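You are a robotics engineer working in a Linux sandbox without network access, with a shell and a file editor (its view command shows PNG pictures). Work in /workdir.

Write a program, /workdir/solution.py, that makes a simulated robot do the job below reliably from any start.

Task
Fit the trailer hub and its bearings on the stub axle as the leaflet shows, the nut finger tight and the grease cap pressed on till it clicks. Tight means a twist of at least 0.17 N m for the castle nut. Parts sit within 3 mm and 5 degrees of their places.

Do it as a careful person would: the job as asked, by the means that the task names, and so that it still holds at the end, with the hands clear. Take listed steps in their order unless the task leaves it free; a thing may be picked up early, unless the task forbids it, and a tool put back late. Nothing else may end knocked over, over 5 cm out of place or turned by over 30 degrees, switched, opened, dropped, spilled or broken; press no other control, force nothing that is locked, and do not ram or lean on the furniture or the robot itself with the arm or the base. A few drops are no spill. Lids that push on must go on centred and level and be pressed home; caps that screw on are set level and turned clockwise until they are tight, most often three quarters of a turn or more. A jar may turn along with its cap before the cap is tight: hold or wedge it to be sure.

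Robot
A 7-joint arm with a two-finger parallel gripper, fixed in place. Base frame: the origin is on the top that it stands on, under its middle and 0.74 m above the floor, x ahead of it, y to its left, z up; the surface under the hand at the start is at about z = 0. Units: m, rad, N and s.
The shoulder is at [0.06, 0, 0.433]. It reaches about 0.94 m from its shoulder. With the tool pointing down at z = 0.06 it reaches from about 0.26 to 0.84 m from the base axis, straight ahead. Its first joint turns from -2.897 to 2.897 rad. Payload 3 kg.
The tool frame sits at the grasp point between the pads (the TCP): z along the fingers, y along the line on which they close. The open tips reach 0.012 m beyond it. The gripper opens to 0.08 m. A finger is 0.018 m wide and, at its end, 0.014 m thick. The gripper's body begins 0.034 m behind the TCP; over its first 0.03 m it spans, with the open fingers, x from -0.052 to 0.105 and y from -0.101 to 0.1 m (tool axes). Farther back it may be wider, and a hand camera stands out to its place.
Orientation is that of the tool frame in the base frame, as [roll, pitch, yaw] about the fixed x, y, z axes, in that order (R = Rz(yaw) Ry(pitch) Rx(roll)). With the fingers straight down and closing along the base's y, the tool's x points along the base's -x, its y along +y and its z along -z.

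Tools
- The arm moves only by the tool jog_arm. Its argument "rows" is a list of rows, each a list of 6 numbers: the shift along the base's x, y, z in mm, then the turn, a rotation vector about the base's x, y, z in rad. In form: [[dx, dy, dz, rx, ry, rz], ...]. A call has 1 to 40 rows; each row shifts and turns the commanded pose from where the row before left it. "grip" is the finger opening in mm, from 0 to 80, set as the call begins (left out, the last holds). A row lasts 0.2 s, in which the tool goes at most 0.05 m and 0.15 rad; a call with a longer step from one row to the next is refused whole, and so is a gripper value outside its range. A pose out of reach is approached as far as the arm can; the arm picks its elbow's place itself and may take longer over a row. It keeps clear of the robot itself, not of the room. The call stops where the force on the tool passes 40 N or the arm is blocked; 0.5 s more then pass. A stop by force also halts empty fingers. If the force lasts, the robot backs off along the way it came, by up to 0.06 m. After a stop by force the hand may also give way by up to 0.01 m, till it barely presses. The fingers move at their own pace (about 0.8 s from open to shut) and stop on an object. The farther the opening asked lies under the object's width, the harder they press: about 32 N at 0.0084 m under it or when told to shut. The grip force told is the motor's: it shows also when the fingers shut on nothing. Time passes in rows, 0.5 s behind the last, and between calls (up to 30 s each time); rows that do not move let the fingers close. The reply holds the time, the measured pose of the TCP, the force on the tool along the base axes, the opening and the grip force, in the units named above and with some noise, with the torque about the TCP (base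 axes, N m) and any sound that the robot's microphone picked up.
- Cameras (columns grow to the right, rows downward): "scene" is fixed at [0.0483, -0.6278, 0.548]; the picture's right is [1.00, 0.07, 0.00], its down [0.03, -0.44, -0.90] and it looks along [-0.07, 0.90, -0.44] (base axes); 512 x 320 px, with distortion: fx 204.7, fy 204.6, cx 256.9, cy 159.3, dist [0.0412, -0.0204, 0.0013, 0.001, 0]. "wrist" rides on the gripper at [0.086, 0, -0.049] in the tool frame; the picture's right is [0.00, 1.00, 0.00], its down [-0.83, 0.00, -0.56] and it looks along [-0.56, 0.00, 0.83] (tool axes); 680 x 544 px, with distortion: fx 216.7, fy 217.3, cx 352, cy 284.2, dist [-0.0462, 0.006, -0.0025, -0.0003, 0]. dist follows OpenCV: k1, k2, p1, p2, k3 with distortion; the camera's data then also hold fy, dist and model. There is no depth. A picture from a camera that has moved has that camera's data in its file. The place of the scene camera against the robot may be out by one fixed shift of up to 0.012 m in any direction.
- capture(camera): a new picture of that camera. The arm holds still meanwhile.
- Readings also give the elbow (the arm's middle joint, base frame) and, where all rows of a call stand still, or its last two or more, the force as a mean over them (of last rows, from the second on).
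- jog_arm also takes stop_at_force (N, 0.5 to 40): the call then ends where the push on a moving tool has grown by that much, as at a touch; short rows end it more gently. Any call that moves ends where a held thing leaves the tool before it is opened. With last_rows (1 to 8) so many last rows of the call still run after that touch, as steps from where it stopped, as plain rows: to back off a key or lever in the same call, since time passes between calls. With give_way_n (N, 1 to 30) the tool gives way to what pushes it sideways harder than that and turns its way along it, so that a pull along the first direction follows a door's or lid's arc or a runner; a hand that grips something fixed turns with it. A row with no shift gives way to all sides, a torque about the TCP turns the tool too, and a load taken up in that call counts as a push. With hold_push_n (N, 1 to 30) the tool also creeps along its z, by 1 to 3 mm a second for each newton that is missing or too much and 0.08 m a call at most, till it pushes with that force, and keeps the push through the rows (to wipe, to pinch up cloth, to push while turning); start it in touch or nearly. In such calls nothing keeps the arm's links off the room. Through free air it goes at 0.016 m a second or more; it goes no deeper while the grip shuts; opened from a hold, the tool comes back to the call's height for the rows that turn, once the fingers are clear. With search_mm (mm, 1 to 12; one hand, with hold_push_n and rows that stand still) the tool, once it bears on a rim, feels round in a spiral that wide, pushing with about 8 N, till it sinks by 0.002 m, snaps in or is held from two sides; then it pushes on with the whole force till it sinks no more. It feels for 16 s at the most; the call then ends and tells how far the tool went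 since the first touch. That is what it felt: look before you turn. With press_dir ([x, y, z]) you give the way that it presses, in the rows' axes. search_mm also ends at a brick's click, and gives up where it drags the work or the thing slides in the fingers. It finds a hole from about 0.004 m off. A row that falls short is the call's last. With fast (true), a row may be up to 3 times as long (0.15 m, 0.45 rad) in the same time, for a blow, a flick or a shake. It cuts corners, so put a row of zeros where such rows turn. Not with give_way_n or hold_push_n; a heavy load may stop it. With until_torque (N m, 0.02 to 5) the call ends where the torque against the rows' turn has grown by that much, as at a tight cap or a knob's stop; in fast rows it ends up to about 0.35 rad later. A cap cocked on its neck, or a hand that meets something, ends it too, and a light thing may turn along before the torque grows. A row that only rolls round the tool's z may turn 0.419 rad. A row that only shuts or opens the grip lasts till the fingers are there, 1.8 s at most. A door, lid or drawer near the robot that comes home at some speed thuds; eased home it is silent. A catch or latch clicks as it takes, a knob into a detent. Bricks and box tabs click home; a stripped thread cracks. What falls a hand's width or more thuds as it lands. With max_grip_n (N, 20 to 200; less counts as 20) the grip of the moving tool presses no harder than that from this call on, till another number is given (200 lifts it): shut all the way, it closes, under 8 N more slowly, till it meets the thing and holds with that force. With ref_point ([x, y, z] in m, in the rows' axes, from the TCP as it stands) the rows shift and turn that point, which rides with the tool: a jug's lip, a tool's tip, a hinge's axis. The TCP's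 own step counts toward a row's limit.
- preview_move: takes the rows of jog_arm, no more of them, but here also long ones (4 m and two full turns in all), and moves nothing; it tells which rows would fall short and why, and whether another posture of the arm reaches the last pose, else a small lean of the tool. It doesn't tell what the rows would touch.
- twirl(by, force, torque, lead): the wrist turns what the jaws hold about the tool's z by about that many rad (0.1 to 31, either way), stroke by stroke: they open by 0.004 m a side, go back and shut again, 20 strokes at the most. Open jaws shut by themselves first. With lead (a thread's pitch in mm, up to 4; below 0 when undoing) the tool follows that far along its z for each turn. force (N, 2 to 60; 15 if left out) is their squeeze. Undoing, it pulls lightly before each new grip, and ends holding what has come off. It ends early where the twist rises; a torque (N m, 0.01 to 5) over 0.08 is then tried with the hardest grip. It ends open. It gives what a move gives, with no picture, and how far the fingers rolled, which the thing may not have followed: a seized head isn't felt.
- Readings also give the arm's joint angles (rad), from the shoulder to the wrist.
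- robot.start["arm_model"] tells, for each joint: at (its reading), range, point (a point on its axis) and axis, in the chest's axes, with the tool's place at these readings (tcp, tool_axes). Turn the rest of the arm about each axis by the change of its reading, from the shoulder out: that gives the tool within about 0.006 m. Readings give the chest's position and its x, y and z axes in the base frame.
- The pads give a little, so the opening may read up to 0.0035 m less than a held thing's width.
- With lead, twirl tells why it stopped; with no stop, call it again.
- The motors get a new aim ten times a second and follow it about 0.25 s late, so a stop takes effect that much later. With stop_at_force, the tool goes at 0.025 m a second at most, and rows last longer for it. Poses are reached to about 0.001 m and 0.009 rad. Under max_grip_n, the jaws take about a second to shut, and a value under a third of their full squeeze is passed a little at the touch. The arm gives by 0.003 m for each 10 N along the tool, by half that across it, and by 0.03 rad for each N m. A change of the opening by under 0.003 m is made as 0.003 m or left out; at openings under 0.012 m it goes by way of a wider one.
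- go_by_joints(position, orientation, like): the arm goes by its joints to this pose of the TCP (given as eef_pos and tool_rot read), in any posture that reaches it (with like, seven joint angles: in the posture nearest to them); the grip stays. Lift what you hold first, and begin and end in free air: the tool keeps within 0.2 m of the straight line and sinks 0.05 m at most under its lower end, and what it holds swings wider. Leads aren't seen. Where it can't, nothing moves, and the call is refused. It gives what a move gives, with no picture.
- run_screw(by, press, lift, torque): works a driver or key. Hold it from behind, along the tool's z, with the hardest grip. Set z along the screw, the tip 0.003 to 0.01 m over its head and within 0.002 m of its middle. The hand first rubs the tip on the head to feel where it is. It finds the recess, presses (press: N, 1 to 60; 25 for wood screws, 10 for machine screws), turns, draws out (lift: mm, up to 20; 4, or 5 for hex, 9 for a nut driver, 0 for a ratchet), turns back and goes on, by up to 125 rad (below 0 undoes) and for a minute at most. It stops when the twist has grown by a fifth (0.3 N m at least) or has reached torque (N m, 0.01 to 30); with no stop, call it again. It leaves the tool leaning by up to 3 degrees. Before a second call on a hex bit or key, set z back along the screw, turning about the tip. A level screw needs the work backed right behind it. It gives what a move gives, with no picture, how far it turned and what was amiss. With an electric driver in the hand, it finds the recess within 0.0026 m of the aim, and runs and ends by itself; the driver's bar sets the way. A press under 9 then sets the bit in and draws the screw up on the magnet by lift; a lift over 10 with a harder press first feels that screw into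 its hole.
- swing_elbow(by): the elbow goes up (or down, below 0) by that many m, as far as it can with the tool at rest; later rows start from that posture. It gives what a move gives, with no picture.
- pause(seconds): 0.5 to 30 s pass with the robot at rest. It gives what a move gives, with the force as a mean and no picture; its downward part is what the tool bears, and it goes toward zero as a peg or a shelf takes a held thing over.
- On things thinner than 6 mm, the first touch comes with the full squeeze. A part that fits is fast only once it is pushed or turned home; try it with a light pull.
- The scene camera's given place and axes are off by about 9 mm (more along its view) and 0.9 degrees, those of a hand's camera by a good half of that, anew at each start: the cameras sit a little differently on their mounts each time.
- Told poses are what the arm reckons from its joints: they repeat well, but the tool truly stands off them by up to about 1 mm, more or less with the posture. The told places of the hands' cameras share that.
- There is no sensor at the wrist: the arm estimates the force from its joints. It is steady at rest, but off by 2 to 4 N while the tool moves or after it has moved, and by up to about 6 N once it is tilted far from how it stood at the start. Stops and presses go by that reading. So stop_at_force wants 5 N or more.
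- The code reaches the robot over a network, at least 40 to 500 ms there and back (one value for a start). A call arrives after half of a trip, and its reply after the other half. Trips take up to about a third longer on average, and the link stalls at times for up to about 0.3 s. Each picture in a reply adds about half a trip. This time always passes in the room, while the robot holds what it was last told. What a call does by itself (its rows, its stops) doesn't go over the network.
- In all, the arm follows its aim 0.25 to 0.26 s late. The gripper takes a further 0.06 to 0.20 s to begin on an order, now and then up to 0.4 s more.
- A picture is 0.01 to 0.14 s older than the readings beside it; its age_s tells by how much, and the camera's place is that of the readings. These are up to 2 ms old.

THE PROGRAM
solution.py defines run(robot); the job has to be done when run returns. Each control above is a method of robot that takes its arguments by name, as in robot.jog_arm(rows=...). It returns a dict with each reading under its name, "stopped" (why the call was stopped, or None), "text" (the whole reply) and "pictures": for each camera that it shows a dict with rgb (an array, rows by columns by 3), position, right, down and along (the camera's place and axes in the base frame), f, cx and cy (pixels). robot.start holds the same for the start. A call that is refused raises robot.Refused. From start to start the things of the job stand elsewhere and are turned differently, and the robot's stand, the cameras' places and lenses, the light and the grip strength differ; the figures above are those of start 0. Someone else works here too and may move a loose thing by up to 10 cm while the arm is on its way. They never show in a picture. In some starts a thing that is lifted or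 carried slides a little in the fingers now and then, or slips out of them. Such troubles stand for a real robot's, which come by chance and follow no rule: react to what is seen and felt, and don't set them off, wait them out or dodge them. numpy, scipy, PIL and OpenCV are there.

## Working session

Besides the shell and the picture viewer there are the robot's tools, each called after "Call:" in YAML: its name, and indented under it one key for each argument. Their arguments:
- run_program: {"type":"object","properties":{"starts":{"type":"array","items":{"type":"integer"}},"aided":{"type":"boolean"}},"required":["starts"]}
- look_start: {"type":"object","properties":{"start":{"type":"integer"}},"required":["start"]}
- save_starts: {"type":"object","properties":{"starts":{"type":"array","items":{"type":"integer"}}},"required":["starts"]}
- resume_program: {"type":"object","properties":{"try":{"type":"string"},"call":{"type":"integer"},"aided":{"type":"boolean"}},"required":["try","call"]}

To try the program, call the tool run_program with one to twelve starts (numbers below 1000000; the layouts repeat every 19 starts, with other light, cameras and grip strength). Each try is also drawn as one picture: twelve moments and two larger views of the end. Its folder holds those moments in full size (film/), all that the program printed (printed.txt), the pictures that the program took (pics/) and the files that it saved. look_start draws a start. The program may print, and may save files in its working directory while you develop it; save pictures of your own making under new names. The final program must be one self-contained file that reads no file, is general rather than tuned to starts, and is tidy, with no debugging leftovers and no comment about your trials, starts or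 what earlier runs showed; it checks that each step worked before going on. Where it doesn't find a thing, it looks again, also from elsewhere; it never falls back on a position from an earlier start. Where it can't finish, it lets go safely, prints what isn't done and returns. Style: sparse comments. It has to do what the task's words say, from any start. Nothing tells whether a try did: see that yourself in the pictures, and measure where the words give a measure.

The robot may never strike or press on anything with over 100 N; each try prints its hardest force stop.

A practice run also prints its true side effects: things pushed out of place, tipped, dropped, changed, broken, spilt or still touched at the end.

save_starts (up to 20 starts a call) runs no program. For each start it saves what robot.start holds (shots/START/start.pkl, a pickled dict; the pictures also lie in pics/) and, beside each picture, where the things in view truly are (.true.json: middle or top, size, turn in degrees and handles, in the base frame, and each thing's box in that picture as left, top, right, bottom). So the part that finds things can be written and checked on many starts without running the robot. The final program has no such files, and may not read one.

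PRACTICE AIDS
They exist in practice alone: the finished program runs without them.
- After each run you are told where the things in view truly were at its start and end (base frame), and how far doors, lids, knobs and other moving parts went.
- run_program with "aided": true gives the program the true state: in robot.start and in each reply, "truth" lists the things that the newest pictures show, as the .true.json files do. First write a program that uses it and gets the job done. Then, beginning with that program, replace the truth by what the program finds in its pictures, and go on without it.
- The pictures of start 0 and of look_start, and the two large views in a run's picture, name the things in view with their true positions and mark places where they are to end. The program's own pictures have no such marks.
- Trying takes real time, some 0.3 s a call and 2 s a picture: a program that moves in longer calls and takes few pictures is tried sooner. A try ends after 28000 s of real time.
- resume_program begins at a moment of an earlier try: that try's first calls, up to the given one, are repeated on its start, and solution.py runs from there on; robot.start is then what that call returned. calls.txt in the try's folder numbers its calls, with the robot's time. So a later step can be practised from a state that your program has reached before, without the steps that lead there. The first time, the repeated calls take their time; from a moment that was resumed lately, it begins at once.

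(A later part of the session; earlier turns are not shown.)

View /workdir/dev/o.png

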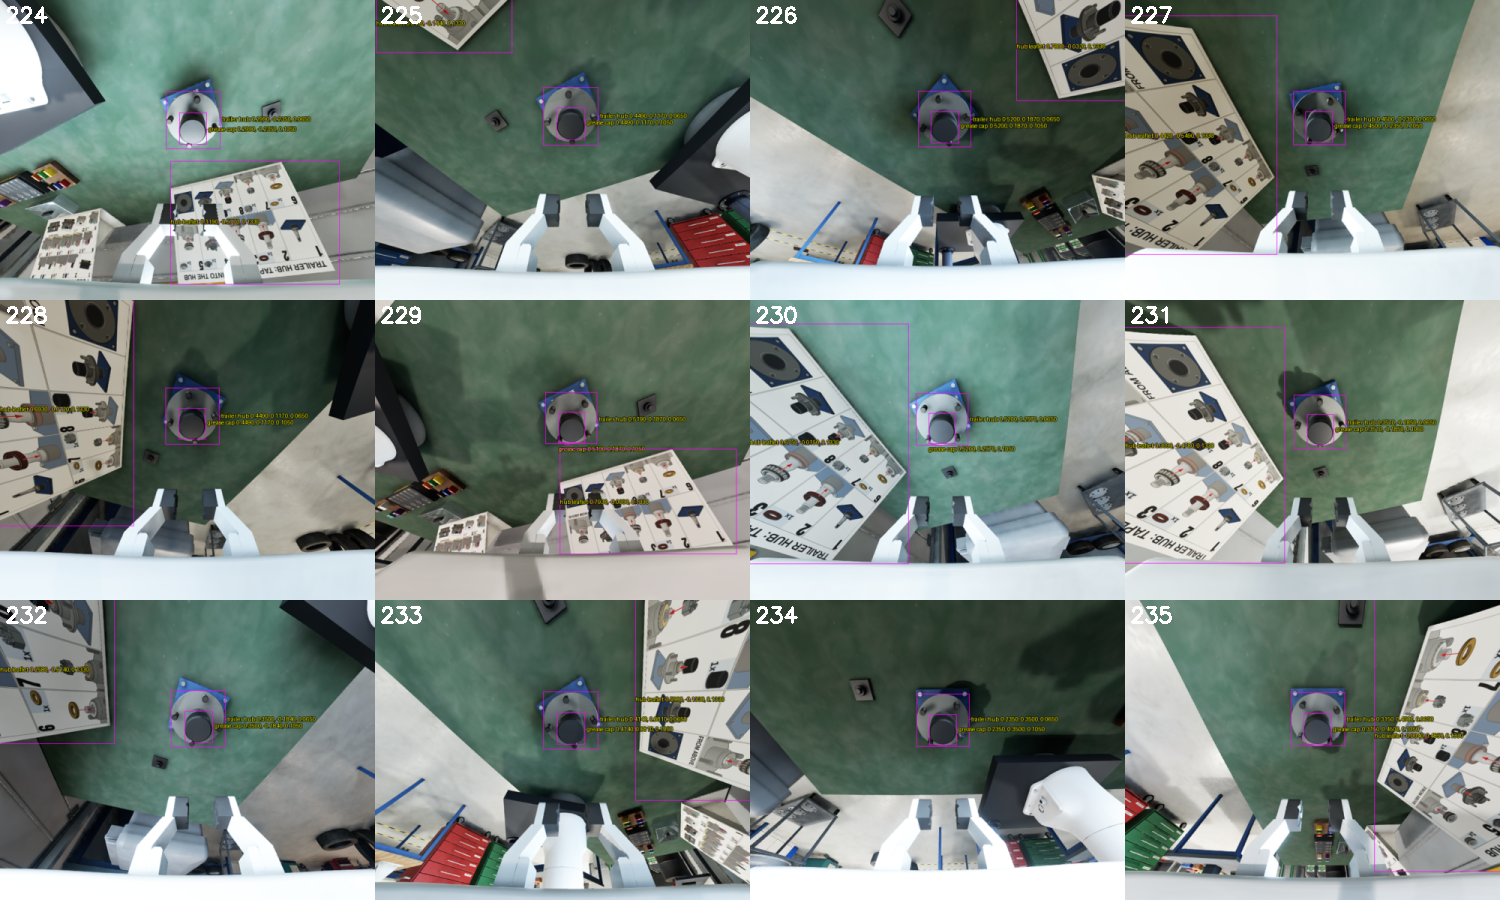

